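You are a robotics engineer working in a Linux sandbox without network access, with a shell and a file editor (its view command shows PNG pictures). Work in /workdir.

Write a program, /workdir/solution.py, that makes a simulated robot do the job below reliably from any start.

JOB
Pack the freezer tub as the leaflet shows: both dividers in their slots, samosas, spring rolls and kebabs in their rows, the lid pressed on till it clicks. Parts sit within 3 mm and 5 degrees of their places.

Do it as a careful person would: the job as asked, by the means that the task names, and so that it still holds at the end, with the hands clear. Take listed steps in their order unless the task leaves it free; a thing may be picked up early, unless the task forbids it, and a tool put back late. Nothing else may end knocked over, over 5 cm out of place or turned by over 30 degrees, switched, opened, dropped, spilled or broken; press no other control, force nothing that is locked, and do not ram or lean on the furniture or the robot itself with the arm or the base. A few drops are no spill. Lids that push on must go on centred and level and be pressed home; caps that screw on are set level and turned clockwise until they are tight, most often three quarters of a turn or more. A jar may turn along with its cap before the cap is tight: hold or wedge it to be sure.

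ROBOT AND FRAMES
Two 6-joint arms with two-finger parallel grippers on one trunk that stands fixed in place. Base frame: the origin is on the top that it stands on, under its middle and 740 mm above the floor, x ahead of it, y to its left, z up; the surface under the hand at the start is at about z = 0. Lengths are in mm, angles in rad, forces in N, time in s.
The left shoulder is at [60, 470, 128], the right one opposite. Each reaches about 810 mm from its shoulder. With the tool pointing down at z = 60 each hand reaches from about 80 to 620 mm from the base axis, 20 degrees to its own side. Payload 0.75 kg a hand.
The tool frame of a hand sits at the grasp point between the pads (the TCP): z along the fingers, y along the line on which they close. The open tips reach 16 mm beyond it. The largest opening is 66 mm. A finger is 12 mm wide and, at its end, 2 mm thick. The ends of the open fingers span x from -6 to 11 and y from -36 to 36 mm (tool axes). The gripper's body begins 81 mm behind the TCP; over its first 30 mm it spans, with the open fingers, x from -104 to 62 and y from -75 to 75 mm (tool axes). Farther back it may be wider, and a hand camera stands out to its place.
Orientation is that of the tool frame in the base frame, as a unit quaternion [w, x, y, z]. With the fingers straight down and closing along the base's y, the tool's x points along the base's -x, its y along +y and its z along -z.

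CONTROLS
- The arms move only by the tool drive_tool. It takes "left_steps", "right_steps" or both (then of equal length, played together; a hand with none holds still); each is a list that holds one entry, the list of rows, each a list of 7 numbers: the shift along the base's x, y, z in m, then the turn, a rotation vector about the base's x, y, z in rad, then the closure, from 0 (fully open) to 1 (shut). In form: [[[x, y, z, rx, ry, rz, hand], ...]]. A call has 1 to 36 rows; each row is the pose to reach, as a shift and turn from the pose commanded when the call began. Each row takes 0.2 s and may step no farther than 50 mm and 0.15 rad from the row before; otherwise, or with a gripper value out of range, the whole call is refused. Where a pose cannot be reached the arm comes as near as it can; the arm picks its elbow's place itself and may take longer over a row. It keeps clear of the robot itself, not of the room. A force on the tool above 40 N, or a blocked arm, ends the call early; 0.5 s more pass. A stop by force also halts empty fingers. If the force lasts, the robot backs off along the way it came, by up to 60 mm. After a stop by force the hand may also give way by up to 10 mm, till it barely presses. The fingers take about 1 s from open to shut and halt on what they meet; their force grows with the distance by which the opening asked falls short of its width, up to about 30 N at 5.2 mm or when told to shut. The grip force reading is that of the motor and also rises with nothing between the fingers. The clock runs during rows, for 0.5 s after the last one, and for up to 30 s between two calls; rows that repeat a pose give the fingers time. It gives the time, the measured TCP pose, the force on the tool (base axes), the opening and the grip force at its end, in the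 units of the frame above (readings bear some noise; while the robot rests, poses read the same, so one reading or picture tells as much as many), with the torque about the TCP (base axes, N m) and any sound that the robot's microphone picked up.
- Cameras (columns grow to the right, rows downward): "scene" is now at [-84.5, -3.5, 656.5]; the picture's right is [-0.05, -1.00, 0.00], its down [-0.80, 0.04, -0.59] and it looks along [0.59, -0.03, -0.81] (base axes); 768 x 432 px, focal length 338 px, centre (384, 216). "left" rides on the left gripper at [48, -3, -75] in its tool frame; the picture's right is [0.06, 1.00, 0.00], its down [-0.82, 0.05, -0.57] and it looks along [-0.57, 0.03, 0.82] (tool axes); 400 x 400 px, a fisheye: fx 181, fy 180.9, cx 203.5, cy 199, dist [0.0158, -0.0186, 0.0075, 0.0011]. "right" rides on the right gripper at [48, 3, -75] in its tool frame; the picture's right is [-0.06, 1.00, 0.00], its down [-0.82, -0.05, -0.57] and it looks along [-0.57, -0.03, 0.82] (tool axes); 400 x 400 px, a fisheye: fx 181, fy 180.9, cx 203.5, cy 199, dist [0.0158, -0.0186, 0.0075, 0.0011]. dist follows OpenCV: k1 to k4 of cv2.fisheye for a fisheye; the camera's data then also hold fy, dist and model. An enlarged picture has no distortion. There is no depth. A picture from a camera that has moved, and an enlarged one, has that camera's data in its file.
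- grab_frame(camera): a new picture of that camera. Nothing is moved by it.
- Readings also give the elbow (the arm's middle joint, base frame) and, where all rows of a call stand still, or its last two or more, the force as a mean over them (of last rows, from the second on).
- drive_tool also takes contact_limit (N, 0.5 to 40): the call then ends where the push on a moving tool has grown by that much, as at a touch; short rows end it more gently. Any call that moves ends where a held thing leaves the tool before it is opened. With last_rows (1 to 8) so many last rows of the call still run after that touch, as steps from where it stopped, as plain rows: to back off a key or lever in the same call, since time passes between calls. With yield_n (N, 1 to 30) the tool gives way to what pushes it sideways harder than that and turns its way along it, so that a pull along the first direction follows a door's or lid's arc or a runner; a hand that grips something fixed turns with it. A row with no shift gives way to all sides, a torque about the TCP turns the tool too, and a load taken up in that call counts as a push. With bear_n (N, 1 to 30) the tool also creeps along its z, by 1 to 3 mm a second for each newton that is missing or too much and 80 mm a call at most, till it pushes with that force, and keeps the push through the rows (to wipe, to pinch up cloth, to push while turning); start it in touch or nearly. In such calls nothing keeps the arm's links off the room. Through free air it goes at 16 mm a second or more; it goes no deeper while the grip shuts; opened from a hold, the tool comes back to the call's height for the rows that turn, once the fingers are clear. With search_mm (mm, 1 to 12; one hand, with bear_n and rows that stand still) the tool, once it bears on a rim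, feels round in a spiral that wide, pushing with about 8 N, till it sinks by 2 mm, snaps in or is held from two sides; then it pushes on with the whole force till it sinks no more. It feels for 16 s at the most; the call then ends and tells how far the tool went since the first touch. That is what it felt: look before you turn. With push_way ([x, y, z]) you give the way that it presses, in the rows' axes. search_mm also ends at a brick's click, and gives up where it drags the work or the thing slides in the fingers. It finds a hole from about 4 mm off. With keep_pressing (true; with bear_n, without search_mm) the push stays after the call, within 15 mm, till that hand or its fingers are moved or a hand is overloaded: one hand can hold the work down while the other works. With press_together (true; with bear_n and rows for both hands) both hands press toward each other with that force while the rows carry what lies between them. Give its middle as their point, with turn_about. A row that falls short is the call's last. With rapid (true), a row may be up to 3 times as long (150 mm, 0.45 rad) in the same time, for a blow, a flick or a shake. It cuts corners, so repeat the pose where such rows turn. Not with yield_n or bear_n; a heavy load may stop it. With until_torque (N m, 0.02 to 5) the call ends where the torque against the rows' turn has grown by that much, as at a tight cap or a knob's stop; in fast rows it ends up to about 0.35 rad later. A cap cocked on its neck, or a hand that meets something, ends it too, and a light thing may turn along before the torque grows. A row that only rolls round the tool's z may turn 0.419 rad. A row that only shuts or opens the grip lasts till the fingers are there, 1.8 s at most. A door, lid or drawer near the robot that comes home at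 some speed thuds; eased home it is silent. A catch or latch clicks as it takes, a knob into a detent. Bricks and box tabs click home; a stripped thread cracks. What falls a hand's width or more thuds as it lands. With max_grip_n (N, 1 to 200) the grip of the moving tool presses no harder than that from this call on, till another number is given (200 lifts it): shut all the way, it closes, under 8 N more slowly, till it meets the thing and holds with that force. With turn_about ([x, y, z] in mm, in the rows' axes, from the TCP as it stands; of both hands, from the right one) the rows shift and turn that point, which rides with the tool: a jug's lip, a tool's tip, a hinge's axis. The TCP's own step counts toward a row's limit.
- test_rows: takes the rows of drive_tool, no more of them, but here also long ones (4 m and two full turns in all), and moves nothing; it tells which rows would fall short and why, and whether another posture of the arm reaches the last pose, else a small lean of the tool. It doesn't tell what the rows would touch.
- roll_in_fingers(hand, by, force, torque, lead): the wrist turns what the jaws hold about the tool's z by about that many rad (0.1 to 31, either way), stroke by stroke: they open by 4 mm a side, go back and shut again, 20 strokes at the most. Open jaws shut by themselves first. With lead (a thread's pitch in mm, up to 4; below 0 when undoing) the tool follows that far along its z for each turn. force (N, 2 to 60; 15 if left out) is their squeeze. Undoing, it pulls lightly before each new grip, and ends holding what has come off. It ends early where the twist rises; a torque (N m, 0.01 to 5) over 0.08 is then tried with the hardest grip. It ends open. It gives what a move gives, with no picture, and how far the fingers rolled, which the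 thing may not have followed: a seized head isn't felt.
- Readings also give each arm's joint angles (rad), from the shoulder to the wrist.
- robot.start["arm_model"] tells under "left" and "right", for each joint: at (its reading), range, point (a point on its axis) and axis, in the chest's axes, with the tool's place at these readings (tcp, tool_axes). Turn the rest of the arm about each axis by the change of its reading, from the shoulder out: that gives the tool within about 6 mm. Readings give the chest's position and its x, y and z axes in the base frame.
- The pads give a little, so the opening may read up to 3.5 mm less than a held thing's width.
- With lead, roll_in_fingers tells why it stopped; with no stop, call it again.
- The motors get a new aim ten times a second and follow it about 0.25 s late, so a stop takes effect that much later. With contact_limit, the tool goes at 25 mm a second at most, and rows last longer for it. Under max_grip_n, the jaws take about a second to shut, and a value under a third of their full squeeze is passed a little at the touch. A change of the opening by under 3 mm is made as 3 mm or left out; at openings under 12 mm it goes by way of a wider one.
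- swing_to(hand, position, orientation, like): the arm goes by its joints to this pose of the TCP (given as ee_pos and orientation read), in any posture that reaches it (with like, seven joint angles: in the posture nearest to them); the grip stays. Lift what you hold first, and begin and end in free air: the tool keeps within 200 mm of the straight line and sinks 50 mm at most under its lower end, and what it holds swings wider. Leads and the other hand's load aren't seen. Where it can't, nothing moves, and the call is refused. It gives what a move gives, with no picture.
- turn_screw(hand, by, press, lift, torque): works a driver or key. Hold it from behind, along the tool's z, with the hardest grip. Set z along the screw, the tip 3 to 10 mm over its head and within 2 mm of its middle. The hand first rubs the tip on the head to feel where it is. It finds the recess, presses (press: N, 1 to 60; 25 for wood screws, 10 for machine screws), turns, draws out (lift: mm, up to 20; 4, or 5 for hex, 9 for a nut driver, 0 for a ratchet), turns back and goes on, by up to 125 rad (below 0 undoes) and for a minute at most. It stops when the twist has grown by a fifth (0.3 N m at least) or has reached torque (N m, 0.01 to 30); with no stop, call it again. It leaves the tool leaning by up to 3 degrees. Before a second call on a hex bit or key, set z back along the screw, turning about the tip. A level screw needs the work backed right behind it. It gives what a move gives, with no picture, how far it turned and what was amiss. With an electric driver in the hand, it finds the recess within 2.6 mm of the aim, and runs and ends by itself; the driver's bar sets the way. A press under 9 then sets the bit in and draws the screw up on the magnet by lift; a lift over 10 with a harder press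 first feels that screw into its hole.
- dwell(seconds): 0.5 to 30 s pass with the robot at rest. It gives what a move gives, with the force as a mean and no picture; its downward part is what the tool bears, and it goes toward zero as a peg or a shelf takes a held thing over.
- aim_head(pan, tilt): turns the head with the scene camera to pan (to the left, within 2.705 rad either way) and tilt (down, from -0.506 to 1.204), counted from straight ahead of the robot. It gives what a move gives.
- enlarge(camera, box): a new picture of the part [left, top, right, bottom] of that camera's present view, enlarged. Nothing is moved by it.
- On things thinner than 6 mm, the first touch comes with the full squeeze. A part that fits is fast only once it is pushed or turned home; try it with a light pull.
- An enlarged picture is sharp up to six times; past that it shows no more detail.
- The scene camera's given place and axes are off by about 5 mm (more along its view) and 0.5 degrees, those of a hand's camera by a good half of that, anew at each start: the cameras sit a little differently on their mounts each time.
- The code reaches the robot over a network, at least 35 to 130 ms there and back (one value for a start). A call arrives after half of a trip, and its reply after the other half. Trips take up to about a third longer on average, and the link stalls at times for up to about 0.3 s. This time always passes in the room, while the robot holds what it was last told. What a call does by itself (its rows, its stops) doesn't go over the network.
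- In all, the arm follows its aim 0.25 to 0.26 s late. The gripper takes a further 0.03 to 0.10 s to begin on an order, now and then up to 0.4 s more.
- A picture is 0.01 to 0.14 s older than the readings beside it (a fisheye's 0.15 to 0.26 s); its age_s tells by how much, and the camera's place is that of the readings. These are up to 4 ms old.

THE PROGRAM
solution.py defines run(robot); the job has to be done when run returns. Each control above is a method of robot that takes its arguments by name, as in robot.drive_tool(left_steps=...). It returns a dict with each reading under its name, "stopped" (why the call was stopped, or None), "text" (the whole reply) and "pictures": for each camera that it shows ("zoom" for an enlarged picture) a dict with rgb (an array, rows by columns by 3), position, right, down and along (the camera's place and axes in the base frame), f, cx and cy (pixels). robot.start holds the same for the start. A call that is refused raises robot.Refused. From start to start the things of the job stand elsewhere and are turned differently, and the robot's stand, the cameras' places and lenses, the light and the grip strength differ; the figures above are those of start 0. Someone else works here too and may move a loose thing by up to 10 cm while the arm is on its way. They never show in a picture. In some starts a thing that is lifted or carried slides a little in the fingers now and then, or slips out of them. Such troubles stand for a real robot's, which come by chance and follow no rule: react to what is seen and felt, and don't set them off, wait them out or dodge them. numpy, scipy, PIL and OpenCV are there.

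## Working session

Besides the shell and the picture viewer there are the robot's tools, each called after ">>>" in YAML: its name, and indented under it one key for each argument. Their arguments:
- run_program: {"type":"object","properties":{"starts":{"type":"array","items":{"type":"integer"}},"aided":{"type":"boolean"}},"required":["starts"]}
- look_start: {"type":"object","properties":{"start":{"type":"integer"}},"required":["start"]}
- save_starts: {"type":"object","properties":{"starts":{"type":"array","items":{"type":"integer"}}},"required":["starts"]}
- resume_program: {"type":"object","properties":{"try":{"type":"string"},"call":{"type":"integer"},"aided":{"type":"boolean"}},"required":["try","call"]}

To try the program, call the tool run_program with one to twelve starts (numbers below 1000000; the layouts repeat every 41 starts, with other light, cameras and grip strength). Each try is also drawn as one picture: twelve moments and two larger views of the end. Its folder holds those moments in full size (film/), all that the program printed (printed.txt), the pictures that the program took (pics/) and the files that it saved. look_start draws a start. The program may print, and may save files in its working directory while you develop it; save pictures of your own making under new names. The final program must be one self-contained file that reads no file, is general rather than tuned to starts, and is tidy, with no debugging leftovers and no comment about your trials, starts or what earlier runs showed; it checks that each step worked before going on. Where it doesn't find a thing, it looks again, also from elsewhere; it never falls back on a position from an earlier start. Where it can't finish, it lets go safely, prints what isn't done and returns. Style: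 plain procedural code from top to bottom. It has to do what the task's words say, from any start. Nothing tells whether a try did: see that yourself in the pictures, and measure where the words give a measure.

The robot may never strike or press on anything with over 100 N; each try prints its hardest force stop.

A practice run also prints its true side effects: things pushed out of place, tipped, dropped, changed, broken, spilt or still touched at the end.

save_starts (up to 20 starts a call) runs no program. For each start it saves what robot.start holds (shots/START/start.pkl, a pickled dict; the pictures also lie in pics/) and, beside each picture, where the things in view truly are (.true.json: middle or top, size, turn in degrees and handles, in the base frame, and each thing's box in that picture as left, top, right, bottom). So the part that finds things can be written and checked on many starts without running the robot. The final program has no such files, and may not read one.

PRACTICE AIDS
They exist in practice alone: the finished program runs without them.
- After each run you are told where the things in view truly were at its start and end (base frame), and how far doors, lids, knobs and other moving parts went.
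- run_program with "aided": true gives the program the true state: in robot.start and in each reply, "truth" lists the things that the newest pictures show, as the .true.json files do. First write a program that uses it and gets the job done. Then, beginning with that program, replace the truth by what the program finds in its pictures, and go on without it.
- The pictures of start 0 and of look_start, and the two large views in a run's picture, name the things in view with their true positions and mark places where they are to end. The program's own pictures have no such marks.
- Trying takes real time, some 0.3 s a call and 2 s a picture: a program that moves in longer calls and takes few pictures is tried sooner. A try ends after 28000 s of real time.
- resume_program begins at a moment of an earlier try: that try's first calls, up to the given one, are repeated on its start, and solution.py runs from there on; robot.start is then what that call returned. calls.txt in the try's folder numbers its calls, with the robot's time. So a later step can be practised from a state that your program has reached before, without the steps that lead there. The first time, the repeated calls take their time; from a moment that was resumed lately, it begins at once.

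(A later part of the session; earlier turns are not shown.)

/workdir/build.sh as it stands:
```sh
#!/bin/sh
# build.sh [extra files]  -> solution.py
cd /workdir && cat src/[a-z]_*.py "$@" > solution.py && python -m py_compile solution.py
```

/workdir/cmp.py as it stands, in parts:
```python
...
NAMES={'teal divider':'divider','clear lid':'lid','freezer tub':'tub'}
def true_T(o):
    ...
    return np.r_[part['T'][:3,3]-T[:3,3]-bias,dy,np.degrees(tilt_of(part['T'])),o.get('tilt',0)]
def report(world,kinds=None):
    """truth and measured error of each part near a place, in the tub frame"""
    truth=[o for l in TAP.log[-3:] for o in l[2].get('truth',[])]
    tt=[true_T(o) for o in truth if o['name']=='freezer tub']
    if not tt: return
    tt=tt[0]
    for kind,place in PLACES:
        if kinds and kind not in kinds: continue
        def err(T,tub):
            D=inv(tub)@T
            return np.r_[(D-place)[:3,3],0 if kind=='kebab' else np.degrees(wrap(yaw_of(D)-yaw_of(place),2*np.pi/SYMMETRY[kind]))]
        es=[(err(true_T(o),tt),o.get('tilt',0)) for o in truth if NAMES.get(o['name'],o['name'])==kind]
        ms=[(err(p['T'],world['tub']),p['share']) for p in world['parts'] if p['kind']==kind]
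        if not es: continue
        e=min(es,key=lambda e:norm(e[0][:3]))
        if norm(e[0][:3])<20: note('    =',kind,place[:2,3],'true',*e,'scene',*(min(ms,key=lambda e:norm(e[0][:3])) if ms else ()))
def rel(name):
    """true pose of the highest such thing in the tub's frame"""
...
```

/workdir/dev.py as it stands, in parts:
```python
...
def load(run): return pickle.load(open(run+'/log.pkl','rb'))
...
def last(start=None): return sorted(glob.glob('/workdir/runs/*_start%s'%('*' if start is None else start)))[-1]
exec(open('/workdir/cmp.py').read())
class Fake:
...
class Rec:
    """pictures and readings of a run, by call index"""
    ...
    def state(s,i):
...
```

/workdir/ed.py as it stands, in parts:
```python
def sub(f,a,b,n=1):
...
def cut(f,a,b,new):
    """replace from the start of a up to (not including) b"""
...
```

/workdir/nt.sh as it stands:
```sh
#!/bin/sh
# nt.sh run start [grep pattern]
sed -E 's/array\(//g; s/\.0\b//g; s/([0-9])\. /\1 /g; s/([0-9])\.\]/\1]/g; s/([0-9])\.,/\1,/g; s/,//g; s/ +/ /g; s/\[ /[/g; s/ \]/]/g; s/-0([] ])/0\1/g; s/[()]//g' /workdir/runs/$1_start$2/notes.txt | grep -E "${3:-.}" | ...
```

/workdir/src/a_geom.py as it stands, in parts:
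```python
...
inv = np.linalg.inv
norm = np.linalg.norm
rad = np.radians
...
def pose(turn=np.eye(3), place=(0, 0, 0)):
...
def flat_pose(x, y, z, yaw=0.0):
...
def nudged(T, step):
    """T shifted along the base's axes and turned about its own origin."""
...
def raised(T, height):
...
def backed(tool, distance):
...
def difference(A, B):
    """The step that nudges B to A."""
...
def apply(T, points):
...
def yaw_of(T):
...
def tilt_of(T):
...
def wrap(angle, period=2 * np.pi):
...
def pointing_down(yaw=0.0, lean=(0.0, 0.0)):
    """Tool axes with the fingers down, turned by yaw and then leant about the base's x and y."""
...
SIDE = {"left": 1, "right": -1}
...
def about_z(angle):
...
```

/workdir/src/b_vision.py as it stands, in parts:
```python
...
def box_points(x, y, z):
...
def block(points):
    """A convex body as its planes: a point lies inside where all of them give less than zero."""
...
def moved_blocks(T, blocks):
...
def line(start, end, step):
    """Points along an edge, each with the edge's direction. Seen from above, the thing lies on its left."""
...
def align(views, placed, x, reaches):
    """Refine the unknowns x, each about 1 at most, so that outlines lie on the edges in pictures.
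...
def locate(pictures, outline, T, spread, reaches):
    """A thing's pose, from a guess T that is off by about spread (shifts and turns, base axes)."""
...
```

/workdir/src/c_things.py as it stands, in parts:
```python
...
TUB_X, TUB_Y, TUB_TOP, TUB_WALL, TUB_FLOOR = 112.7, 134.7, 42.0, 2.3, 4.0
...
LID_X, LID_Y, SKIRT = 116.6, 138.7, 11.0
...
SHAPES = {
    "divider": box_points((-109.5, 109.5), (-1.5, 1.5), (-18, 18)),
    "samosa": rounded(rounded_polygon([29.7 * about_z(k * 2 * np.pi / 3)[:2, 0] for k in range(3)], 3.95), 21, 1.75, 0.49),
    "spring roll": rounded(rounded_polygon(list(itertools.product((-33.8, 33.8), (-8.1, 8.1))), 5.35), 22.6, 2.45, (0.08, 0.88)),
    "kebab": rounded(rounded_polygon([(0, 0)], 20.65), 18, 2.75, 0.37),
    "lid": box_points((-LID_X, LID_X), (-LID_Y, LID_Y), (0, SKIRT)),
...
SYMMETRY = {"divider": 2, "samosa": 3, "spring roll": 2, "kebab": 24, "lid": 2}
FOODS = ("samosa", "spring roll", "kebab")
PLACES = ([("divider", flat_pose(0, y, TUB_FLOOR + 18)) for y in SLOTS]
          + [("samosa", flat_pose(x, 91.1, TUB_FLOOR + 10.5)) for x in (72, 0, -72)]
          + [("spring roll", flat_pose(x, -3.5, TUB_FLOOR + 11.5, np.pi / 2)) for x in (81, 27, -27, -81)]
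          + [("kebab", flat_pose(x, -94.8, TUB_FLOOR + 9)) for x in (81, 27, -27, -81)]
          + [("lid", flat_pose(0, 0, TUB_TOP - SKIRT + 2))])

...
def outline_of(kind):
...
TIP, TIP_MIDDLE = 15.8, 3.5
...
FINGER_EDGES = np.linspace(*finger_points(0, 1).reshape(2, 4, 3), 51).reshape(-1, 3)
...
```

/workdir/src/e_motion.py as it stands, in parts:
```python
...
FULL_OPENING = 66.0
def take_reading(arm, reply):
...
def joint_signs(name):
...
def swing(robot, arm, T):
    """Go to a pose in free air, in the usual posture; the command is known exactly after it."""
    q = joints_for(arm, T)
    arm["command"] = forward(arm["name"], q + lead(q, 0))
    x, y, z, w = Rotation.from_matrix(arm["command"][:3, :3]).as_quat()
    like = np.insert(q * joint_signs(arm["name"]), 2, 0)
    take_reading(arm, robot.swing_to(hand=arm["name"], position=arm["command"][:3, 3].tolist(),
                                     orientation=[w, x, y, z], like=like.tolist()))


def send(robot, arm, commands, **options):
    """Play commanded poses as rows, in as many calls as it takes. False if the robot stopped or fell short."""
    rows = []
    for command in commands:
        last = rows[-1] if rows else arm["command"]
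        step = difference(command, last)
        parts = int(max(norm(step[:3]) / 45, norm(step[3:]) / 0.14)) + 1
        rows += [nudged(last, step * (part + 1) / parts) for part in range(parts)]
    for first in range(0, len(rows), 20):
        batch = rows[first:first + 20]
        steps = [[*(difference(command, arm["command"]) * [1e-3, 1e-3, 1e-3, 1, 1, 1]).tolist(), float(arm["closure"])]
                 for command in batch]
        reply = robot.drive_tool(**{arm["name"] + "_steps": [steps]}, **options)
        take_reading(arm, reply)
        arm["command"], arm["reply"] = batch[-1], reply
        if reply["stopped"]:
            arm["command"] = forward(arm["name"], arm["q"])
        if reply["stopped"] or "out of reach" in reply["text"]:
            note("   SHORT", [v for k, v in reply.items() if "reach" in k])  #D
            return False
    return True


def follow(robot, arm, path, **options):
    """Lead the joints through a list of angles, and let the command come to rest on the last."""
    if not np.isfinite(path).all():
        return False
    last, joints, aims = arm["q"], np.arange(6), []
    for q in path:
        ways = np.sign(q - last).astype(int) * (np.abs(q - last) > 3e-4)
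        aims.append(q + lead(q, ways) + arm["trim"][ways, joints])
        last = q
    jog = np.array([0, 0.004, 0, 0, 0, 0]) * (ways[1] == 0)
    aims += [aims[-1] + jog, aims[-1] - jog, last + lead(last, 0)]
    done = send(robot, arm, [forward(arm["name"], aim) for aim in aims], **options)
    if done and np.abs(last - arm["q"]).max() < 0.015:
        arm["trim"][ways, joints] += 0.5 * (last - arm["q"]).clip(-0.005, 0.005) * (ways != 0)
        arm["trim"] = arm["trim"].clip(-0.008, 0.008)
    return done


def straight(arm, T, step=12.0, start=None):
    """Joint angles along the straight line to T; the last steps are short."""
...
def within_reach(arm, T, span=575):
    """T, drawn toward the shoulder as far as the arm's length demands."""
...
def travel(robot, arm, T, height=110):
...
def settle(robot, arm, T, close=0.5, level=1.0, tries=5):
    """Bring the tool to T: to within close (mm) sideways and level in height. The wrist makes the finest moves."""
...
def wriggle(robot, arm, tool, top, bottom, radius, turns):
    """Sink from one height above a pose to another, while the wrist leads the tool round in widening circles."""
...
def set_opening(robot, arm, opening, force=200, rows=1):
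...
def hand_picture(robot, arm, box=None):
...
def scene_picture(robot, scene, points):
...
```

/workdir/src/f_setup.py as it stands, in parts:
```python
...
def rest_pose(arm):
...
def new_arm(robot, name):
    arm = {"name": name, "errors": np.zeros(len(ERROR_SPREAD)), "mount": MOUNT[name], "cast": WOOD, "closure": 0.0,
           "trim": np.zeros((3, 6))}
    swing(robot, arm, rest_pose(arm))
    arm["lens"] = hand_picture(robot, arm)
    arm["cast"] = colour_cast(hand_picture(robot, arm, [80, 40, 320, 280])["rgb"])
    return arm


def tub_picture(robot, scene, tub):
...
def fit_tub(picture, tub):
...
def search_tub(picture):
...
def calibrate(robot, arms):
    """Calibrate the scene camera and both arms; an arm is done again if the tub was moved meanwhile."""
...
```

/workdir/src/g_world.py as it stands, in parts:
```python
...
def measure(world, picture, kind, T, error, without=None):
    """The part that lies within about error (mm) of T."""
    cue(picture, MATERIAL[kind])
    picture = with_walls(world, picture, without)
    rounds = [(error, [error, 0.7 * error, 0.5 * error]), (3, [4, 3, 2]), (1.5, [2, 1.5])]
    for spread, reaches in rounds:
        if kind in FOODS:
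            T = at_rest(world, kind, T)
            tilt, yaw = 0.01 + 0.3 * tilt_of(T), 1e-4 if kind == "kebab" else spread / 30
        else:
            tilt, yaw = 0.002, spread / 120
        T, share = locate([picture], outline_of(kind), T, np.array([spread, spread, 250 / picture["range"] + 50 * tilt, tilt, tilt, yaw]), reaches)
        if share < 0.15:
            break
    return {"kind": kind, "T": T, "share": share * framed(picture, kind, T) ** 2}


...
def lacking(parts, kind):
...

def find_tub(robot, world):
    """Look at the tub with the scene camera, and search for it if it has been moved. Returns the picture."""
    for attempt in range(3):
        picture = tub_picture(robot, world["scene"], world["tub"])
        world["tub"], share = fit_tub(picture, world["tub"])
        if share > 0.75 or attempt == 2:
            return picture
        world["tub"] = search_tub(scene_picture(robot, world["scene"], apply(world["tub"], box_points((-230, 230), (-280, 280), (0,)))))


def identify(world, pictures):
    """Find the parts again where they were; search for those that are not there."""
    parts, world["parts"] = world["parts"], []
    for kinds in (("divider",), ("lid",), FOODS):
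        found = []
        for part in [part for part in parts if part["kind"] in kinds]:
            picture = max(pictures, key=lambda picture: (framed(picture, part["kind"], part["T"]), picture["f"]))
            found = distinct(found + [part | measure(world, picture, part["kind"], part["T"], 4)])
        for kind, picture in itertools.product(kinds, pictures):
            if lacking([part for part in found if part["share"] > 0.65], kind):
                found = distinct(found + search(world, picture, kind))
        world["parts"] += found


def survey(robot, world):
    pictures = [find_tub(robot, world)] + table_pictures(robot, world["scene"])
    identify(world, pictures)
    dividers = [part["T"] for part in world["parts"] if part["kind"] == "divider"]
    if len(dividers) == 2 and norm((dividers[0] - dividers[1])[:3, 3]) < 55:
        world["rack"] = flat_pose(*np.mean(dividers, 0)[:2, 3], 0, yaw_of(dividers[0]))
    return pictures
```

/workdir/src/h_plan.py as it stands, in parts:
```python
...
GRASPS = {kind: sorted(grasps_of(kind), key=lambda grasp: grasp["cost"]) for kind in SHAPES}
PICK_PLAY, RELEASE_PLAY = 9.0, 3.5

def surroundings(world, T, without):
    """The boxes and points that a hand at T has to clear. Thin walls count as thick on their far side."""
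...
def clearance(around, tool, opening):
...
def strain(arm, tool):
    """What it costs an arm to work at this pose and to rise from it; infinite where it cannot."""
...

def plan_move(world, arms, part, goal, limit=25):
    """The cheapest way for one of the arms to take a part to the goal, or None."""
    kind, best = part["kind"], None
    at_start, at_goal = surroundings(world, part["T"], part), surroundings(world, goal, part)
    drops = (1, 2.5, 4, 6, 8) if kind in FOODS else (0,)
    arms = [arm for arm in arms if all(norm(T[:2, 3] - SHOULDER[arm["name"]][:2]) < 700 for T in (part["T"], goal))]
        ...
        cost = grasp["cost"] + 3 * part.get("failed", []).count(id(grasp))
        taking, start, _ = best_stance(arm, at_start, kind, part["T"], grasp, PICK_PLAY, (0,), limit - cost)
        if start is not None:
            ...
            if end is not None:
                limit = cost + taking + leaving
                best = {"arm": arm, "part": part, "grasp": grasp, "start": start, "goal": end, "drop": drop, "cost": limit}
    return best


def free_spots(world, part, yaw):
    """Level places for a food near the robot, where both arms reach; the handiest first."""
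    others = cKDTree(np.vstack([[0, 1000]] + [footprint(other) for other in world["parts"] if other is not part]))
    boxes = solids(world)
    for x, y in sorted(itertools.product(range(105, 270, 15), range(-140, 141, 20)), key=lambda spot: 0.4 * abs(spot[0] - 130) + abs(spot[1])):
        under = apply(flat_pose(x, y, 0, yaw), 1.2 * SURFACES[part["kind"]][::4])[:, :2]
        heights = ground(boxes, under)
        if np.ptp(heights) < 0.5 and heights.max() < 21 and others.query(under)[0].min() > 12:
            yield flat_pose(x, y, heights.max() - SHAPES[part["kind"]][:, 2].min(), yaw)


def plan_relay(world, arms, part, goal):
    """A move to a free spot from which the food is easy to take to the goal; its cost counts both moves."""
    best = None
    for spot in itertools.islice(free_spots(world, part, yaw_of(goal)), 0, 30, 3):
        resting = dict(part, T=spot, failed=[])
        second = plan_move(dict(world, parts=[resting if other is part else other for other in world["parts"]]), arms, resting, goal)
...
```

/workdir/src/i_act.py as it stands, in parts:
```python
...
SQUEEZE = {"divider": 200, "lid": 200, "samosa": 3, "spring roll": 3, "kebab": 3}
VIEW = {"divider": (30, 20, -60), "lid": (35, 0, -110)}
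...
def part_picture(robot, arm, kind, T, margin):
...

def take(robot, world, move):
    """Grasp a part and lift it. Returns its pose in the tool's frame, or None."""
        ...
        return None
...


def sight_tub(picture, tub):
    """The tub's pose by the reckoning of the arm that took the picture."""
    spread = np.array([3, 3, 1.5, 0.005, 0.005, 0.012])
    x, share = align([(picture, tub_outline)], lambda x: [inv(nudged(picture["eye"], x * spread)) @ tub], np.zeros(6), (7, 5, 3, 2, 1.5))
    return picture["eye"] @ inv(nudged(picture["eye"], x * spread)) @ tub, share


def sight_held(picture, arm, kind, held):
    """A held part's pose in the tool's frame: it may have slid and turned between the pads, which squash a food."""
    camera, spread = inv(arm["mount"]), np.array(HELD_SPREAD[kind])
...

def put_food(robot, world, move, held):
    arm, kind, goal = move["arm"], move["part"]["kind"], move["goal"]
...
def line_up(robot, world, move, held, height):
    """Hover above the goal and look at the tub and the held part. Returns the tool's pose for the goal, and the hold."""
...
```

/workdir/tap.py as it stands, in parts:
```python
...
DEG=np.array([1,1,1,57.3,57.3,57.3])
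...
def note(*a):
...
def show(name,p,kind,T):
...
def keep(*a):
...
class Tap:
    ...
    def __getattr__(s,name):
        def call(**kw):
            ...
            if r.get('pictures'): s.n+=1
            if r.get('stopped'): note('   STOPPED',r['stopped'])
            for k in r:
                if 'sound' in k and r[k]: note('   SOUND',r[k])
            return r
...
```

```bash
cd /workdir; cat runs/019_start0/printed.txt | tail -5; ./nt.sh 019 0 | tail -5; ./nt.sh 019 10 "down|hover|=" | tail -12; ./nt.sh 016 0 . 260 | sed -n '/ 16[0-9] /,/ 19[0-9] /p' | head -12; python - <<'E'
from dev import *
L=load('runs/016_start0')
print(L[171][2]['text'][:700])
E
```

```text
calls 116 pics 41 cpu 8
 96 down [0 0.7 0.7 0.1 0.2 0.1] [-4.4 5.6 -0.6] [0 49 22 0 0] [403 -9 -90]
 105 = divider [0 49] true [0 0 0 0] 0 scene [-0.4 0.5 -0.1 0.3] 0.68
 105 divider [0 -56] right from [244 -3.5 38.5] cost 0 lean 0 0.33
 108 seen 1 [-0.6 -4.1 -2.8 0 0.1 -0.2]
 114 not reached [0.2 0.7 -1.9 0.3 -0.2 0.2]
 128 = divider [0 -56] true [0 0 0 0] 0 scene [0 -0.2 -0.1 -0.2] 0.99
 141 hover [0 0.2 -0.7 0.2 0 0.2] [0 -1 45.5 0 0] [403 -108 -90]
 144 down 9 [0.3 -0.6 -8.1 0.1 -0.1 0.1] [-1.5 -2.4 -1.5] [0 0 40.5 0 0] [403 -108 -90] []
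 145 down 6 [-0.1 -0.5 -5.9 0 0 0] [0 1 -1.1] [0 0 37.5 0 0] [403 -108 -90] []
 146 down 3 [0.6 0 -3.5 0 0 0] [-2.2 -0.9 2] [0 -1 35.5 0 0] [403 -108 -90] []
 147 down 0 [0.3 -0.5 -3.3 -0.3 0.3 -0.1] [2.2 3.6 8.8] [0 0 35.5 0 0] [403 -108 -90] []
 148 down -5 [0.1 -0.6 -3 -0.5 0.5 -0.2] [-0.8 -0.4 10] [0 0 35.5 0 0] [403 -108 -90] []
 149 down -10 [0.3 -0.6 -1.8 -0.7 0.6 -0.3] [-3.3 -3.3 16.2] [0 0 34.5 0 0] [403 -108 -90] []
 150 down -16 [0.2 -0.8 -1.6 -0.9 0.9 -0.3] [-8.6 -9 16.7] [0 0 34.5 0 0] [403 -108 -90] []
 151 down -22 [-0.1 -1.3 -1.8 -1.3 1.3 -0.3] [-7.5 -7.3 26] [0 0 34.5 0 0] [404 -107 -90] []
 152 down -30 [-0.4 -1.7 -2.1 -1.6 1.5 -0.4] [1.7 1.7 4.3] [0 0 34.5 0 0] [404 -107 -90] []
 166 = lid [0 0] true [0 0 1.5 0] 0 scene
 160 not reached [3.6 -6.1 -29.4 -1.2 -0.6 0.1]
 167 spring roll [81 -3.5] left from [152.2 151.8 11.6] cost 5.56 drop 1 lean 21.26 
 169 seen 0.95 [-0.3 -3 0.1 0.1 -0.1 -0.7]
 171 STOPPED stopped in row 8 left hand: the force on the tool passed its limit at 48 N the readings are from after the stop; the commanded pose is now the measured one
 171 not reached [4.2 -8.2 1.7 -0.6 -0.7 0.9]
 178 spring roll [81 -3.5] left from [147.1 153.4 11.6] cost 5.56 drop 1 lean 21.26 
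 180 seen 1 [0 -3.4 -0.6 -0.1 0 0.2]
 182 STOPPED stopped in row 9 left hand: the force on the tool passed its limit at 59 N the readings are from after the stop; the commanded pose is now the measured one
 182 not reached [2.3 -10.6 0.9 -0.8 0 -0.2]
 189 spring roll [81 -3.5] right from [144 154.3 11.5] cost 4.86 drop 1 lean 17.89 
 191 seen 0.95 [-3.2 -3.3 0.6 0 -0.1 0.3]
time: 293.3
left_ee_pos: [150.3, 162.1, 19.9]
left_orientation: [0.16, 0.848, 0.502, -0.049]
left_force: [-1.6, 1.6, 4.7]
left_torque: [0.1, 0.05, -0.09]
left_gripper_width: 36.7
left_grasp_force: 0.3
left_joint angles: [1.274, -0.024, 0.0, 2.424, 0.044, 0.408, -0.836]
left_elbow: [75.0, 420.1, 428.9]
right_ee_pos: [299.3, -559.6, 201.3]
right_orientation: [0.001, -0.001, 1.0, -0.002]
right_force: [-0.7, 1.4, 1.0]
right_torque: [-0.01, -0.01, 0.0]
right_gripper_width: 65.9
right_grasp_force: 0.0
right_joint angles: [-0.356, -0.337, 0.0, 2.009, -0.002, 1.47, -0.358]
right_elbow: [20.0, -455.0, 431.1]
left joints allow a turn about the tool's z of: [2.269, -3.84]
chest position: [0.1, -0.2, 12
```

```bash
cd /workdir; ./nt.sh 016 0 "from|STOP|reached|SHORT" 150| cut -c1-130; python - <<'E'
from dev import *
L=load('runs/016_start0')
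for i in (171,227,238):
    print(i,[ (o['name'],o['centre'],o['yaw'],o.get('tilt')) for o in L[i-2][2].get('truth',[]) if o['centre'][0]<260])
    for n in SIDE: print(L[i][2][n+'_ee_pos'],L[i][2][n+'_joint angles'])
E
ls runs/016_start0 | head -40
```

```text
 63 samosa [72 91.1] left from [390.1 278.4 22.7] cost 0.75 drop 1 lean 0 
 83 samosa [0 91.1] left from [137.2 326.3 10.7] cost 0 drop 1 lean 0 
 90 not reached [0.1 -0.1 -14.5 0 -0.1 -0.3]
 97 samosa [0 91.1] left from [137.1 326.4 10.7] cost 0 drop 1 lean 0 
 104 not reached [1 -1.8 -18.5 -0.3 -0.1 0.1]
 111 samosa [0 91.1] left from [137 326.1 10.7] cost 0 drop 1 lean 0 
 118 not reached [2 -2.4 -19.2 -0.6 -0.3 0.5]
 125 samosa [-72 91.1] left from [137.1 326.1 10.7] cost 0 drop 1 lean 0 
 132 not reached [3.4 -3.9 -23.1 -0.7 -0.9 0]
 139 samosa [-72 91.1] left from [137 326.3 10.8] cost 0 drop 1 lean 0 
 146 not reached [4.5 -5.6 -26.4 -1.3 -0.7 0.2]
 153 samosa [-72 91.1] left from [136.9 326.1 10.8] cost 0 drop 1 lean 0 
 160 not reached [3.6 -6.1 -29.4 -1.2 -0.6 0.1]
 167 spring roll [81 -3.5] left from [152.2 151.8 11.6] cost 5.56 drop 1 lean 21.26 
 171 STOPPED stopped in row 8 left hand: the force on the tool passed its limit at 48 N the readings are from after the stop; the 
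 171 not reached [4.2 -8.2 1.7 -0.6 -0.7 0.9]
 178 spring roll [81 -3.5] left from [147.1 153.4 11.6] cost 5.56 drop 1 lean 21.26 
 182 STOPPED stopped in row 9 left hand: the force on the tool passed its limit at 59 N the readings are from after the stop; the 
 182 not reached [2.3 -10.6 0.9 -0.8 0 -0.2]
 189 spring roll [81 -3.5] right from [144 154.3 11.5] cost 4.86 drop 1 lean 17.89 
 215 spring roll [27 -3.5] left from [351.6 398.4 23.6] cost 1.62 drop 1 lean 16 
 223 spring roll [27 -3.5] left from [432 386.4 23.4] cost 1.62 drop 1 lean 16 
 227 STOPPED stopped in row 10 left hand: the force on the tool passed its limit at 46 N the readings are from after the stop; the
 227 not reached [6.7 -5.2 6.3 0.3 -1.2 -1.5]
 234 spring roll [27 -3.5] left from [303.6 271.9 23.2] cost 1.62 drop 1 lean 16 
 238 STOPPED stopped in row 9 left hand: the force on the tool passed its limit at 48 N the readings are from after the stop; the 
 238 not reached [5.6 -7.1 6.8 -0.4 -1.2 -1.6]
 245 spring roll [-27 -3.5] left from [302 271.3 23.2] cost 0.67 drop 1 lean 8 
 249 STOPPED stopped in row 10 left hand: the force on the tool passed its limit at 48 N the readings are from after the stop; the
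 249 not reached [5.8 -4 6.4 -0.4 -0.9 -1.3]
 256 spring roll [-27 -3.5] left from [298.8 271.1 23.2] cost 0.67 drop 1 lean 8 
 263 not reached [1.2 -1.5 1.8 -0.2 0.1 -0.2]
 270 spring roll [-27 -3.5] left from [297.7 270.9 23.2] cost 0.67 drop 1 lean 8 
 277 not reached [1.9 -1.4 2.8 -0.1 -0.2 0]
 284 spring roll [-81 -3.5] left from [297.7 270.9 23.2] cost 2.16 drop 1 lean 8 
 308 kebab [81 -94.8] right from [153.9 66.8 9.2] cost 1.85 drop 1 lean 4 
 333 kebab [27 -94.8] left from [463.4 192.9 20.6] cost 3.11 drop 1 lean 32 
 357 kebab [-27 -94.8] left from [234.7 278.3 20.7] cost 2.39 drop 1 lean 24 
 380 kebab [-81 -94.8] left from [383.1 192.2 20.7] cost 7.4 drop 1 lean 17.89 
171 [('teal divider', [245.0, -8.0, 38.0], -90.0, 0), ('teal divider', [205.0, -8.0, 38.0], -90.0, 0), ('samosa', [146.0, 318.0, 11.0], -133.0, 0), ('spring roll', [153.0, 148.0, 12.0], -115.0, 0), ('kebab', [155.0, 63.0, 9.0], 179.0, 0), ('kebab', [237.0, 274.0, 21.0], -31.0, 0), ('white divider holder', [225.0, -8.0, 22.0], -90.0, 0)]
[150.3, 162.1, 19.9] [1.274, -0.024, 0.0, 2.424, 0.044, 0.408, -0.836]
[299.3, -559.6, 201.3] [-0.356, -0.337, 0.0, 2.009, -0.002, 1.47, -0.358]
227 [('teal divider', [245.0, -8.0, 38.0], -90.0, 0), ('teal divider', [205.0, -8.0, 38.0], -90.0, 0), ('samosa', [146.0, 318.0, 11.0], -133.0, 0), ('kebab', [155.0, 63.0, 9.0], 179.0, 0), ('kebab', [237.0, 274.0, 21.0], -31.0, 0)]
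[427.9, 384.7, 30.3] [0.079, 0.258, 0.0, 1.96, 0.353, 0.953, -1.679]
[288.2, -571.5, 206.0] [-0.396, -0.374, 0.0, 2.023, -0.026, 1.47, -0.391]
238 [('teal divider', [245.0, -8.0, 38.0], -90.0, 0), ('teal divider', [205.0, -8.0, 38.0], -90.0, 0), ('samosa', [146.0, 318.0, 11.0], -133.0, 0), ('kebab', [155.0, 63.0, 9.0], 179.0, 0), ('kebab', [237.0, 274.0, 21.0], -31.0, 0)]
[300.5, 276.5, 29.7] [0.513, 0.024, 0.0, 2.295, 0.375, 0.764, -1.398]
[288.1, -571.4, 206.3] [-0.396, -0.374, 0.0, 2.023, -0.026, 1.471, -0.391]
calls.txt
film
film.png
log.pkl
notes.txt
pics
printed.txt
solution.py
state0063.pkl
state0083.pkl
state0097.pkl
state0111.pkl
state0125.pkl
state0139.pkl
state0153.pkl
state0167.pkl
state0178.pkl
state0189.pkl
state0215.pkl
state0223.pkl
state0234.pkl
state0245.pkl
state0256.pkl
state0270.pkl
state0284.pkl
state0308.pkl
state0333.pkl
state0357.pkl
state0380.pkl
state0404.pkl
v0065_seen.jpg
v0072_tub.jpg
v0073_held.jpg
v0085_seen.jpg
v0099_seen.jpg
v0113_seen.jpg
v0127_seen.jpg
v0141_seen.jpg
v0155_seen.jpg
v0169_seen.jpg
```

```bash
cd /workdir; cp -r src tmp/src_ctx3; python - <<'E'
from ed import *
sub('e_motion.py','''    like = np.insert(q * joint_signs(arm["name"]), 2, 0)
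    take_reading(arm, robot.swing_to(hand=arm["name"], position=arm["command"][:3, 3].tolist(),
                                     orientation=[w, x, y, z], like=like.tolist()))
''','''    like = np.insert(q * joint_signs(arm["name"]), 2, 0)
    reply = robot.swing_to(hand=arm["name"], position=arm["command"][:3, 3].tolist(), orientation=[w, x, y, z], like=like.tolist())
    take_reading(arm, reply)
    arm["stopped"] = reply["stopped"]
''')
sub('e_motion.py','''        if reply["stopped"]:
            arm["command"] = forward(arm["name"], arm["q"])
''','''        arm["heard"] += reply.get("heard") or ""
        if reply["stopped"]:
            arm["command"], arm["stopped"] = forward(arm["name"], arm["q"]), reply["stopped"]
''')
sub('e_motion.py','''    if done and np.abs''','''    if done and not arm["stopped"] and np.abs''')
sub('f_setup.py','''"trim": np.zeros((3, 6))}''','''"trim": np.zeros((3, 6)), "heard": ""}''')
sub('g_world.py','''        T, share = locate([picture], outline_of(kind), T, np.array([spread, spread, 250 / picture["range"] + 50 * tilt, tilt, tilt, yaw]), reaches)
''','''        height = 250 / picture["range"] + 50 * tilt if kind in FOODS or picture["range"] < 300 else 0.01
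        T, share = locate([picture], outline_of(kind), T, np.array([spread, spread, height, tilt, tilt, yaw]), reaches)
''')
sub('c_things.py','TUB_TOP - SKIRT + 2))','TUB_TOP - SKIRT + 3.4))')
cut('g_world.py','def find_tub','def identify','''def in_tub(world, part):
    return (np.abs(apply(inv(world["tub"]), part["T"][:3, 3])[:2]) < [TUB_X, TUB_Y]).all()


def find_tub(robot, world):
    """Look at the tub with the scene camera, and search for it if it has been moved. Returns the picture."""
    before, contents = world["tub"], [part for part in world["parts"] if in_tub(world, part)]
    for attempt in range(3):
        picture = tub_picture(robot, world["scene"], world["tub"])
        world["tub"], share = fit_tub(picture, world["tub"])
        if share > 0.75 or attempt == 2:
            break
        world["tub"] = search_tub(scene_picture(robot, world["scene"], apply(world["tub"], box_points((-230, 230), (-280, 280), (0,)))))
    for part in contents:
        part["T"] = world["tub"] @ inv(before) @ part["T"]
    return picture


''')
sub('g_world.py','''        found = []
        for part in [part for part in parts if part["kind"] in kinds]:
''','''        found = [part for part in parts if part["kind"] in kinds and part.get("seated")]
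        for part in [part for part in parts if part["kind"] in kinds and not part.get("seated")]:
''')
sub('g_world.py','''    if len(dividers) == 2 and norm(''','''    if len(dividers) == 2 and 25 < norm(''')
sub('h_plan.py','''def plan_move(world, arms, part, goal, limit=25):
    """The cheapest way for one of the arms to take a part to the goal, or None."""
    kind, best = part["kind"], None
''','''def plan_move(world, arms, part, goal, limit=25):
    """The cheapest way for one of the arms to take a part to the goal, or None."""
    kind, best = part["kind"], None
    play = TIGHT_PLAY if in_tub(world, part) else PICK_PLAY
''')
sub('h_plan.py','grasp, PICK_PLAY, (0,)','grasp, play, (0,)')
sub('h_plan.py','PICK_PLAY, RELEASE_PLAY = 9.0, 3.5','PICK_PLAY, TIGHT_PLAY, RELEASE_PLAY = 9.0, 6.0, 3.5')
sub('h_plan.py','''"goal": end, "drop": drop, "cost": limit}
    return best
''','''"goal": end, "drop": drop,
                        "opening": min(FULL_OPENING, max(14, grasp["width"] + play)), "cost": limit}
    return best


def plan_push(world, arms, part, goal):
    """How to push a samosa straight ahead to the goal, with both fingertips behind it, or None."""
    start = part["T"] @ flat_pose(0, 0, 0, yaw_of(goal) - yaw_of(part["T"]) - wrap(yaw_of(goal) - yaw_of(part["T"]), 2 * np.pi / 3))
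    around, moves = surroundings(world, start, part), []
    for arm, sideways, forward in itertools.product(arms, (-8, -4, 0, 4, 8), (0, 8, 16, 24)):
        R = pointing_down(0, rad([sideways, -forward]))
        fingers = (np.vstack([FINGER_EDGES, FINGER_EDGES * [1, -1, 1]]) + np.repeat([[0, 1, 0], [0, -1, 0]], len(FINGER_EDGES), 0) * PUSH_OPENING / 2) @ R.T
        height = -3 - fingers[:, 2].min()
        back = SHAPES["samosa"][:, 0].min() - fingers[fingers[:, 2] + height < 3, 0].max()
        tool = pose(R, (back, -TIP * R[1, 2], height))
        gap = min(clearance(around, T @ tool, PUSH_OPENING) for T in (start @ flat_pose(-5, 0, 0), goal))
        cost = strain(arm, goal @ tool) + 0.5 * abs(sideways) + 0.05 * forward + 2.5 * max(0, 2 - gap)
        moves.append({"arm": arm, "part": part, "grasp": {"tool": tool}, "start": start, "goal": goal, "cost": cost, "push": True})
    return min([move for move in moves if move["cost"] < 15], key=lambda move: move["cost"], default=None)
''')
sub('h_plan.py','''TIGHT_PLAY, RELEASE_PLAY = 9.0, 6.0, 3.5''','''TIGHT_PLAY, RELEASE_PLAY = 9.0, 6.0, 3.5
PUSH_OPENING = 20.0''')
sub('/workdir/tap.py',"if 'sound' in k and r[k]","if k=='heard' and r[k]")
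sub('/workdir/tap.py',"note('   STOPPED',r['stopped'])","note('   STOPPED',r['stopped'][:110])")

cut('i_act.py','def take(','def sight_tub','''def sight_part(robot, world, move):
    """Hover over a part and measure it by the reckoning of that arm. None if it is not there."""
    arm, part, T = move["arm"], move["part"], move["start"]
    view = T @ move["grasp"]["tool"] @ flat_pose(*VIEW.get(part["kind"], (0, 0, -55)))
    if not travel(robot, arm, within_reach(arm, view, 590)):
        return None
    picture = part_picture(robot, arm, part["kind"], T, 20)
    seen = measure(world, picture, part["kind"], T, 9, part)
    note("  seen", seen["share"], difference(seen["T"], T) * DEG); show("seen", picture, part["kind"], seen["T"])  #D
    turn = 0 if part["kind"] == "kebab" else yaw_of(seen["T"]) - yaw_of(T)
    return pose(about_z(turn) @ T[:3, :3], seen["T"][:3, 3]) if seen["share"] > 0.55 else None


def approach(robot, arm, tool):
    """Bring the fingers down to a pose along the tool's axis; they do not go on while they are off that line."""
    if (follow(robot, arm, straight(arm, backed(tool, 28))) and settle(robot, arm, backed(tool, 28), 1.5, 3.0, 3)
            and follow(robot, arm, straight(arm, backed(tool, 1), 7))):
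        settle(robot, arm, tool, 0.8, 1.0, 3)
    miss = difference(tool, arm["tool"])
    note("  approach", miss * DEG)  #D
    return not arm["stopped"] and norm(miss[:2]) < 2.2 and abs(miss[2]) < 3.5


def let_go(robot, move, opening):
    arm = move["arm"]
    set_opening(robot, arm, min(FULL_OPENING, opening), rows=3)
    follow(robot, arm, straight(arm, backed(arm["tool"], 55), 8))


def take(robot, world, move):
    """Grasp a part and lift it; the move then holds the part's pose in the tool's frame."""
    arm, grasp = move["arm"], move["grasp"]
    T = sight_part(robot, world, move)
    if T is None:
        return False
    set_opening(robot, arm, move["opening"], rows=2)
    if approach(robot, arm, T @ grasp["tool"]):
        set_opening(robot, arm, 0, SQUEEZE[move["part"]["kind"]], rows=3)
        note("  gripped", arm["opening"], "of", grasp["width"], arm["reply"][arm["name"] + "_grasp_force"])  #D
        if abs(arm["opening"] - grasp["width"] + 1.5) < 4.5 + 0.05 * grasp["width"]:
            move["origin"], move["held"] = arm["tool"], inv(arm["tool"]) @ T
            move["held"][1, 3] = inv(grasp["tool"])[1, 3]
            follow(robot, arm, straight(arm, raised(arm["tool"], 45)))
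            return True
    let_go(robot, move, move["opening"])
    return False


''')
cut('i_act.py','def sight_tub','def sight_held','''def sight_tub(picture, tub):
    """What carries a pose in the world over to the reckoning of the arm that took this picture of the tub."""
    spread = np.array([3, 3, 1.5, 0.005, 0.005, 0.012])
    x, share = align([(picture, tub_outline)], lambda x: [inv(nudged(picture["eye"], x * spread)) @ tub], np.zeros(6), (7, 5, 3, 2, 1.5))
    note("  tub", share, difference(picture["eye"] @ inv(nudged(picture["eye"], x * spread)) @ tub, tub) * DEG); show("tub", picture, "tub", picture["eye"] @ inv(nudged(picture["eye"], x * spread)) @ tub)  #D
    return picture["eye"] @ inv(nudged(picture["eye"], x * spread)) if share > 0.6 else None


''')
cut('i_act.py','def put_food',None,'''def line_up(robot, world, move, height):
    """Hover above the goal and look at the tub and the held part. Returns the goal by the arm's reckoning, or None."""
    arm, kind = move["arm"], move["part"]["kind"]
    for _ in range(2):
        if arm["stopped"] or not travel(robot, arm, raised(move["goal"] @ inv(move["held"]), height), 110 if kind in FOODS else 125):
            return None
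        picture = hand_picture(robot, arm)
        close = part_picture(robot, arm, kind, arm["tool"] @ move["held"], 10) if kind in FOODS else picture
        before = move["held"]  #D
        move["held"], share = sight_held(close, arm, kind, move["held"])
        note("  held", share, difference(move["held"], before) * DEG, arm["opening"]); show("held", close, kind, arm["tool"] @ move["held"])  #D
        if share < 0.3:
            return None
        if move.get("aside"):
            return move["goal"]
        if kind in FOODS:
            picture["blocks"] += [block(apply(arm["tool"] @ move["held"], SHAPES[kind]))]
        shift = sight_tub(picture, world["tub"])
        if shift is not None:
            return shift @ move["goal"]
        place = inv(world["tub"]) @ move["goal"]
        travel(robot, arm, pose(arm["tool"][:3, :3], (330, SIDE[arm["name"]] * 400, 200)))
        find_tub(robot, world)
        move["goal"] = world["tub"] @ place
    return None


def put_food(robot, world, move):
    arm, kind = move["arm"], move["part"]["kind"]
    goal = line_up(robot, world, move, 48)
    if goal is None:
        return False
    lying = goal @ move["grasp"]["tool"] @ move["held"]
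    turn = 0 if kind == "kebab" else wrap(yaw_of(goal) - yaw_of(lying))
    lying = pose(about_z(turn) @ lying[:3, :3], goal[:3, 3])
    lying = raised(lying, apply(goal, SHAPES[kind])[:, 2].min() - apply(lying, SHAPES[kind])[:, 2].min() + move["drop"])
    tool = lying @ inv(move["held"])
    above = raised(tool, 46 - move["drop"])
    if not follow(robot, arm, straight(arm, above) + straight(arm, raised(tool, 1), 8, above)):
        return False
    settle(robot, arm, tool)
    note("  release", difference(tool, arm["tool"]) * DEG, "tilt", np.degrees(tilt_of(lying)), arm["force"])  #D
    let_go(robot, move, max(arm["opening"], move["grasp"]["width"]) + RELEASE_PLAY)
    return True


def put_divider(robot, world, move):
    """Wriggle a divider into its slots; one that stands on a rail keeps the hand from going down."""
    arm = move["arm"]
    for attempt in range(4):
        goal = line_up(robot, world, move, 50)
        if goal is None:
            break
        tool = goal @ inv(move["held"])
        follow(robot, arm, straight(arm, raised(tool, 42), 4))
        settle(robot, arm, raised(tool, 41))
        note("  hover", difference(raised(tool, 41), arm["tool"]) * DEG, rel("teal divider"))  #D
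        if wriggle(robot, arm, tool, 39, 23, 2.2 + 0.6 * attempt, 4) and follow(robot, arm, straight(arm, raised(tool, -4), 4)):
            note("  down", difference(tool, arm["tool"]) * DEG, arm["force"], rel("teal divider"))  #D
            if (arm["tool"] - tool)[2, 3] < 11:
                let_go(robot, move, 14)
                return True
        follow(robot, arm, straight(arm, raised(tool, 55), 8))
    return False


def put_lid(robot, world, move):
    """Lay the lid on the rim and press on its knob, harder and harder, till it snaps on."""
    arm = move["arm"]
    for attempt in range(3):
        goal = line_up(robot, world, move, 44)
        if goal is None:
            break
        tool, arm["heard"] = goal @ inv(move["held"]), ""
        follow(robot, arm, straight(arm, raised(tool, 13), 6))
        settle(robot, arm, raised(tool, 12))
        note("  hover", difference(raised(tool, 12), arm["tool"]) * DEG, rel("clear lid"))  #D
        wriggle(robot, arm, tool, 11, 0, 1.5 * attempt, 1 + attempt)
        for depth in range(7, 32, 4):
            if arm["heard"] or not follow(robot, arm, straight(arm, raised(tool, -depth), 3)):
                break
            note("  down", depth, difference(tool, arm["tool"]) * DEG, arm["force"], rel("clear lid"))  #D
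        if "snap" in arm["heard"] or "click" in arm["heard"]:
            follow(robot, arm, [arm["q"]])
            let_go(robot, move, 30)
            return True
        follow(robot, arm, straight(arm, raised(tool, 45), 6))
    return False


def put_back(robot, move):
    """Return a part that could not be placed to where it was taken from."""
    arm, kind = move["arm"], move["part"]["kind"]
    if kind == "divider" or arm["opening"] > move["grasp"]["width"] / 2:
        travel(robot, arm, raised(move["origin"], 45))
        wriggle(robot, arm, move["origin"], 40, 2, 2.5 if kind == "divider" else 0, 3)
        let_go(robot, move, move["opening"])


def push(robot, world, move):
    """Slide a samosa to its goal."""
    arm, grasp = move["arm"], move["grasp"]["tool"]
    start = sight_part(robot, world, move)
    shift = None if start is None else sight_tub(hand_picture(robot, arm), world["tub"])
    if shift is None:
        return False
    goal = shift @ move["goal"]
    ahead = apply(inv(goal), start[:3, 3])
    set_opening(robot, arm, PUSH_OPENING, rows=3)
    done = approach(robot, arm, goal @ flat_pose(ahead[0] - 5, ahead[1], 0) @ grasp)
    if done:
        follow(robot, arm, straight(arm, goal @ flat_pose(-1, 0, 0) @ grasp, 2.5))
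        settle(robot, arm, goal @ grasp, 0.6, 2.0, 3)
        note("  pushed", difference(goal @ grasp, arm["tool"]) * DEG)  #D
        follow(robot, arm, straight(arm, goal @ flat_pose(-4, 0, 1) @ grasp, 3))
    let_go(robot, move, PUSH_OPENING)
    return done


def inspect(robot, world, move):
    """Measure a part that has just been put into the tub with the hand's camera."""
    arm, part = move["arm"], move["part"]
    if part["kind"] not in FOODS:
        follow(robot, arm, straight(arm, within_reach(arm, backed(arm["tool"], 25), 590)))
    set_opening(robot, arm, FULL_OPENING, rows=3)
    picture = hand_picture(robot, arm)
    shift = sight_tub(picture, world["tub"])
    if shift is None:
        return
    if part["kind"] in FOODS:
        picture = part_picture(robot, arm, part["kind"], shift @ part["T"], 15)
    picture = dict(picture, eye=inv(shift) @ picture["eye"], blocks=moved_blocks(inv(shift), picture["blocks"]))
    seen = measure(world, picture, part["kind"], part["T"], 6, part)
    note("  inspect", seen["share"], difference(seen["T"], part["T"]) * DEG); show("inspect", picture, part["kind"], seen["T"])  #D
    if seen["share"] > 0.5:
        part["T"], part["inspected"] = seen["T"], inv(world["tub"]) @ seen["T"]


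def park(robot, arm):
    travel(robot, arm, rest_pose(arm))
    set_opening(robot, arm, FULL_OPENING)
    swing(robot, arm, rest_pose(arm))


def carry_out(robot, world, move):
    """Make a move and go out of the scene camera's way. A grasp that fails is marked, so that another is tried."""
    part, kind = move["part"], move["part"]["kind"]
    if move.get("push"):
        done = push(robot, world, move)
    else:
        done = take(robot, world, move) and {"divider": put_divider, "lid": put_lid}.get(kind, put_food)(robot, world, move)
    if done:
        part.update(T=move["goal"], failed=[], inspected=None, seated=kind not in FOODS)
        if not move.get("aside"):
            inspect(robot, world, move)
    else:
        part["failed"] = part.get("failed", []) + [id(move["grasp"])]
        if "held" in move:
            put_back(robot, move)
    park(robot, move["arm"])
    return done
''')
open('/workdir/src/j_run.py','w').write('''

# ---------------------------------------------------------------- the job

SHORT_OF_WALL = 12.0


def offset(kind, T, place):
    """How far a pose is from a place: in mm, where an angle counts as the same share of the tolerance."""
    turn = 0 if kind == "kebab" else wrap(yaw_of(T) - yaw_of(place), 2 * np.pi / SYMMETRY[kind])
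    return max(norm((T - place)[:2, 3]), abs(T[2, 3] - place[2, 3]) / 1.5, np.degrees(max(abs(turn), tilt_of(T) / 2)) * 3 / 5)


def misplacement(world, part, place):
    """How far a part is from a place in the tub. The hand's close look counts while the scene camera bears it out."""
    now, inspected = inv(world["tub"]) @ part["T"], part.get("inspected")
    if inspected is not None and offset(part["kind"], now, inspected) < 3:
        now = nudged(now, difference(inspected, now) * [0.5, 0.5, 0.5, 0, 0, 0]) if offset(part["kind"], now, inspected) else now
    return offset(part["kind"], now, place)


def open_places(world, tries):
    """The numbers of the places that are not filled well, in the leaflet's order."""
    return [number for number, (kind, place) in enumerate(PLACES)
            if all(misplacement(world, part, place) > min(3.0, 2.0 + 0.3 * tries[number]) for part in world["parts"] if part["kind"] == kind)]


def choose_move(world, arms, kind, place):
    """The next move toward filling a place: a part that is at it or astray in the tub goes before the others."""
    goal = world["tub"] @ place
    others = [world["tub"] @ other for listed, other in PLACES if listed == kind and other is not place]
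    parts = [part for part in world["parts"] if part["kind"] == kind and all(offset(kind, part["T"], T) > 10 for T in others)]
    parts = sorted([part for part in parts if in_tub(world, part)], key=lambda part: offset(kind, part["T"], goal))[:1] or parts
    if kind == "samosa" and place[0, 3] > 50:
        for part in parts:
            ahead, aside = apply(inv(goal), part["T"][:3, 3])[:2]
            if -25 < ahead < -1 and abs(aside) < 2.2 and tilt_of(part["T"]) < rad(5) and (move := plan_push(world, arms, part, goal)):
                return move
        goal = goal @ flat_pose(-SHORT_OF_WALL, 0, 0)
    moves = [plan_move(world, arms, part, goal) for part in parts if tilt_of(part["T"]) < rad(8) or kind not in FOODS]
    move = min(filter(None, moves), key=lambda move: move["cost"], default=None)
    if kind in FOODS and (not move or move["cost"] > 13):
        for part in parts:
            relay = plan_relay(world, arms, part, goal)
            if relay and (not move or relay["onward"] + 2.5 < move["cost"]):
                return relay
    return move


def run(robot):
    arms = [new_arm(robot, name) for name in SIDE]
    world = calibrate(robot, arms)
    tries = [0] * len(PLACES)
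    while True:
        survey(robot, world)
        keep(arms, world); report(world, tries)  #D
        todo = open_places(world, tries)
        if not todo or tries[todo[0]] >= 8:
            break
        tries[todo[0]] += 1
        move = choose_move(world, arms, *PLACES[todo[0]])
        note_move(todo[0], move)  #D
        if move:
            carry_out(robot, world, move)
    print("Not done: " + ", ".join(PLACES[number][0] for number in todo) if todo else "The tub is packed and closed.")
    summary(world, tries)  #D
''')
cut('/workdir/cmp.py','def report','def rel','''LAST={}
def true_errors():
    truth=[o for l in TAP.log[-3:] for o in l[2].get('truth',[])]
    tt=[true_T(o) for o in truth if o['name']=='freezer tub'];out={}
    for n,(kind,place) in enumerate(PLACES):
        es=[(place_error(kind,place,inv(tt[0])@true_T(o)),o.get('tilt',0)) for o in truth if tt and NAMES.get(o['name'],o['name'])==kind]
        if es: out[n]=min(es,key=lambda e:norm(e[0][:3]))
    return out
def place_error(kind,place,D): return np.r_[(D-place)[:3,3],0 if kind=='kebab' else np.degrees(wrap(yaw_of(D)-yaw_of(place),2*np.pi/SYMMETRY[kind]))]
def report(world,tries):
    te=true_errors()
    for n,(kind,place) in enumerate(PLACES):
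        ps=[p for p in world['parts'] if p['kind']==kind]
        if not ps or not tries[n]: continue
        p=min(ps,key=lambda p:offset(kind,inv(world['tub'])@p['T'],place));e=place_error(kind,place,inv(world['tub'])@p['T'])
        key=(tries[n],tuple((e/2.5).round()))
        if n in LAST and LAST[n][0]==tries[n] and norm(LAST[n][1]-e)<1.5: continue
        LAST[n]=(tries[n],e)
        note('    =',n,'true',*te.get(n,()),'scene',e,p['share'],'hand',None if p.get('inspected') is None else place_error(kind,place,p['inspected']))
    for kind in SHAPES:
        if lacking(world['parts'],kind): note('    LACKING',kind)
def note_move(n,move):
    if not move: return note('MOVE',n,PLACES[n][0],'none')
    note('MOVE',n,PLACES[n][0],move['arm']['name'],'from',move['start'][:3,3],'cost',move['cost'],'drop',move.get('drop'),'lean',np.degrees(tilt_of(move['grasp']['tool'])),*[k for k in('aside','push') if move.get(k)])
def summary(world,tries):
    te=true_errors();print('tries',''.join(map(str,tries)),'worst',max([(round(norm(e[0][:2]),1),n) for n,e in te.items()],default=0),max([(round(abs(e[0][3]),1),n) for n,e in te.items()],default=0))
''')
E
./build.sh cmp.py tap.py; python - <<'E'
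import sys;sys.path.insert(0,'/workdir')
import os;os.chdir('/workdir')
from dev import *
for r in ('016_start0','019_start10','015_start1','015_start2'):
    try: R=Rec('runs/'+r);arms,world=R.state(70)
    except Exception as e: print(r,e);continue
    kind,place=PLACES[2];goal=world['tub']@place
    for p in world['parts']:
        if p['kind']=='divider': p['T']=world['tub']@PLACES[0 if p['T'][0,3]>225 else 1][1]
    m=choose_move(world,arms,kind,place);print(r,world['tub'][:2,3],m and (m['arm']['name'],m['cost'],m['drop'],np.degrees(tilt_of(m['grasp']['tool'])),m.get('aside')))
    m['part']['T']=goal@flat_pose(-12,0,0)
    m=choose_move(world,arms,kind,place);print(m['arm']['name'],m['cost'],m.get('push'),m['grasp']['tool'][:3,2:].T.ravel())
E
```

```text
016_start0 [400.59  -2.53] ('left', np.float64(2.769940864281387), 4, np.float64(3.99999999999995), None)
left 0.02096254296132979 True [  0.    0.   -1.  -21.8  -0.   12.8]
019_start10 [ 406.9  -102.38] ('left', np.float64(7.298058195690084), 6, np.float64(16.49242250247063), None)
right 1.071283647737209 True [  0.28   0.    -0.96 -24.68  -0.    14.53]
015_start1 [Errno 2] No such file or directory: 'runs/015_start1/notes.txt'
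015_start2 [Errno 2] No such file or directory: 'runs/015_start2/notes.txt'
```

```bash
cd /workdir; sed -i 's/SHORT_OF_WALL = 12.0/SHORT_OF_WALL = 15.0/' src/j_run.py; ./build.sh cmp.py tap.py
```

```text
(no output)
```

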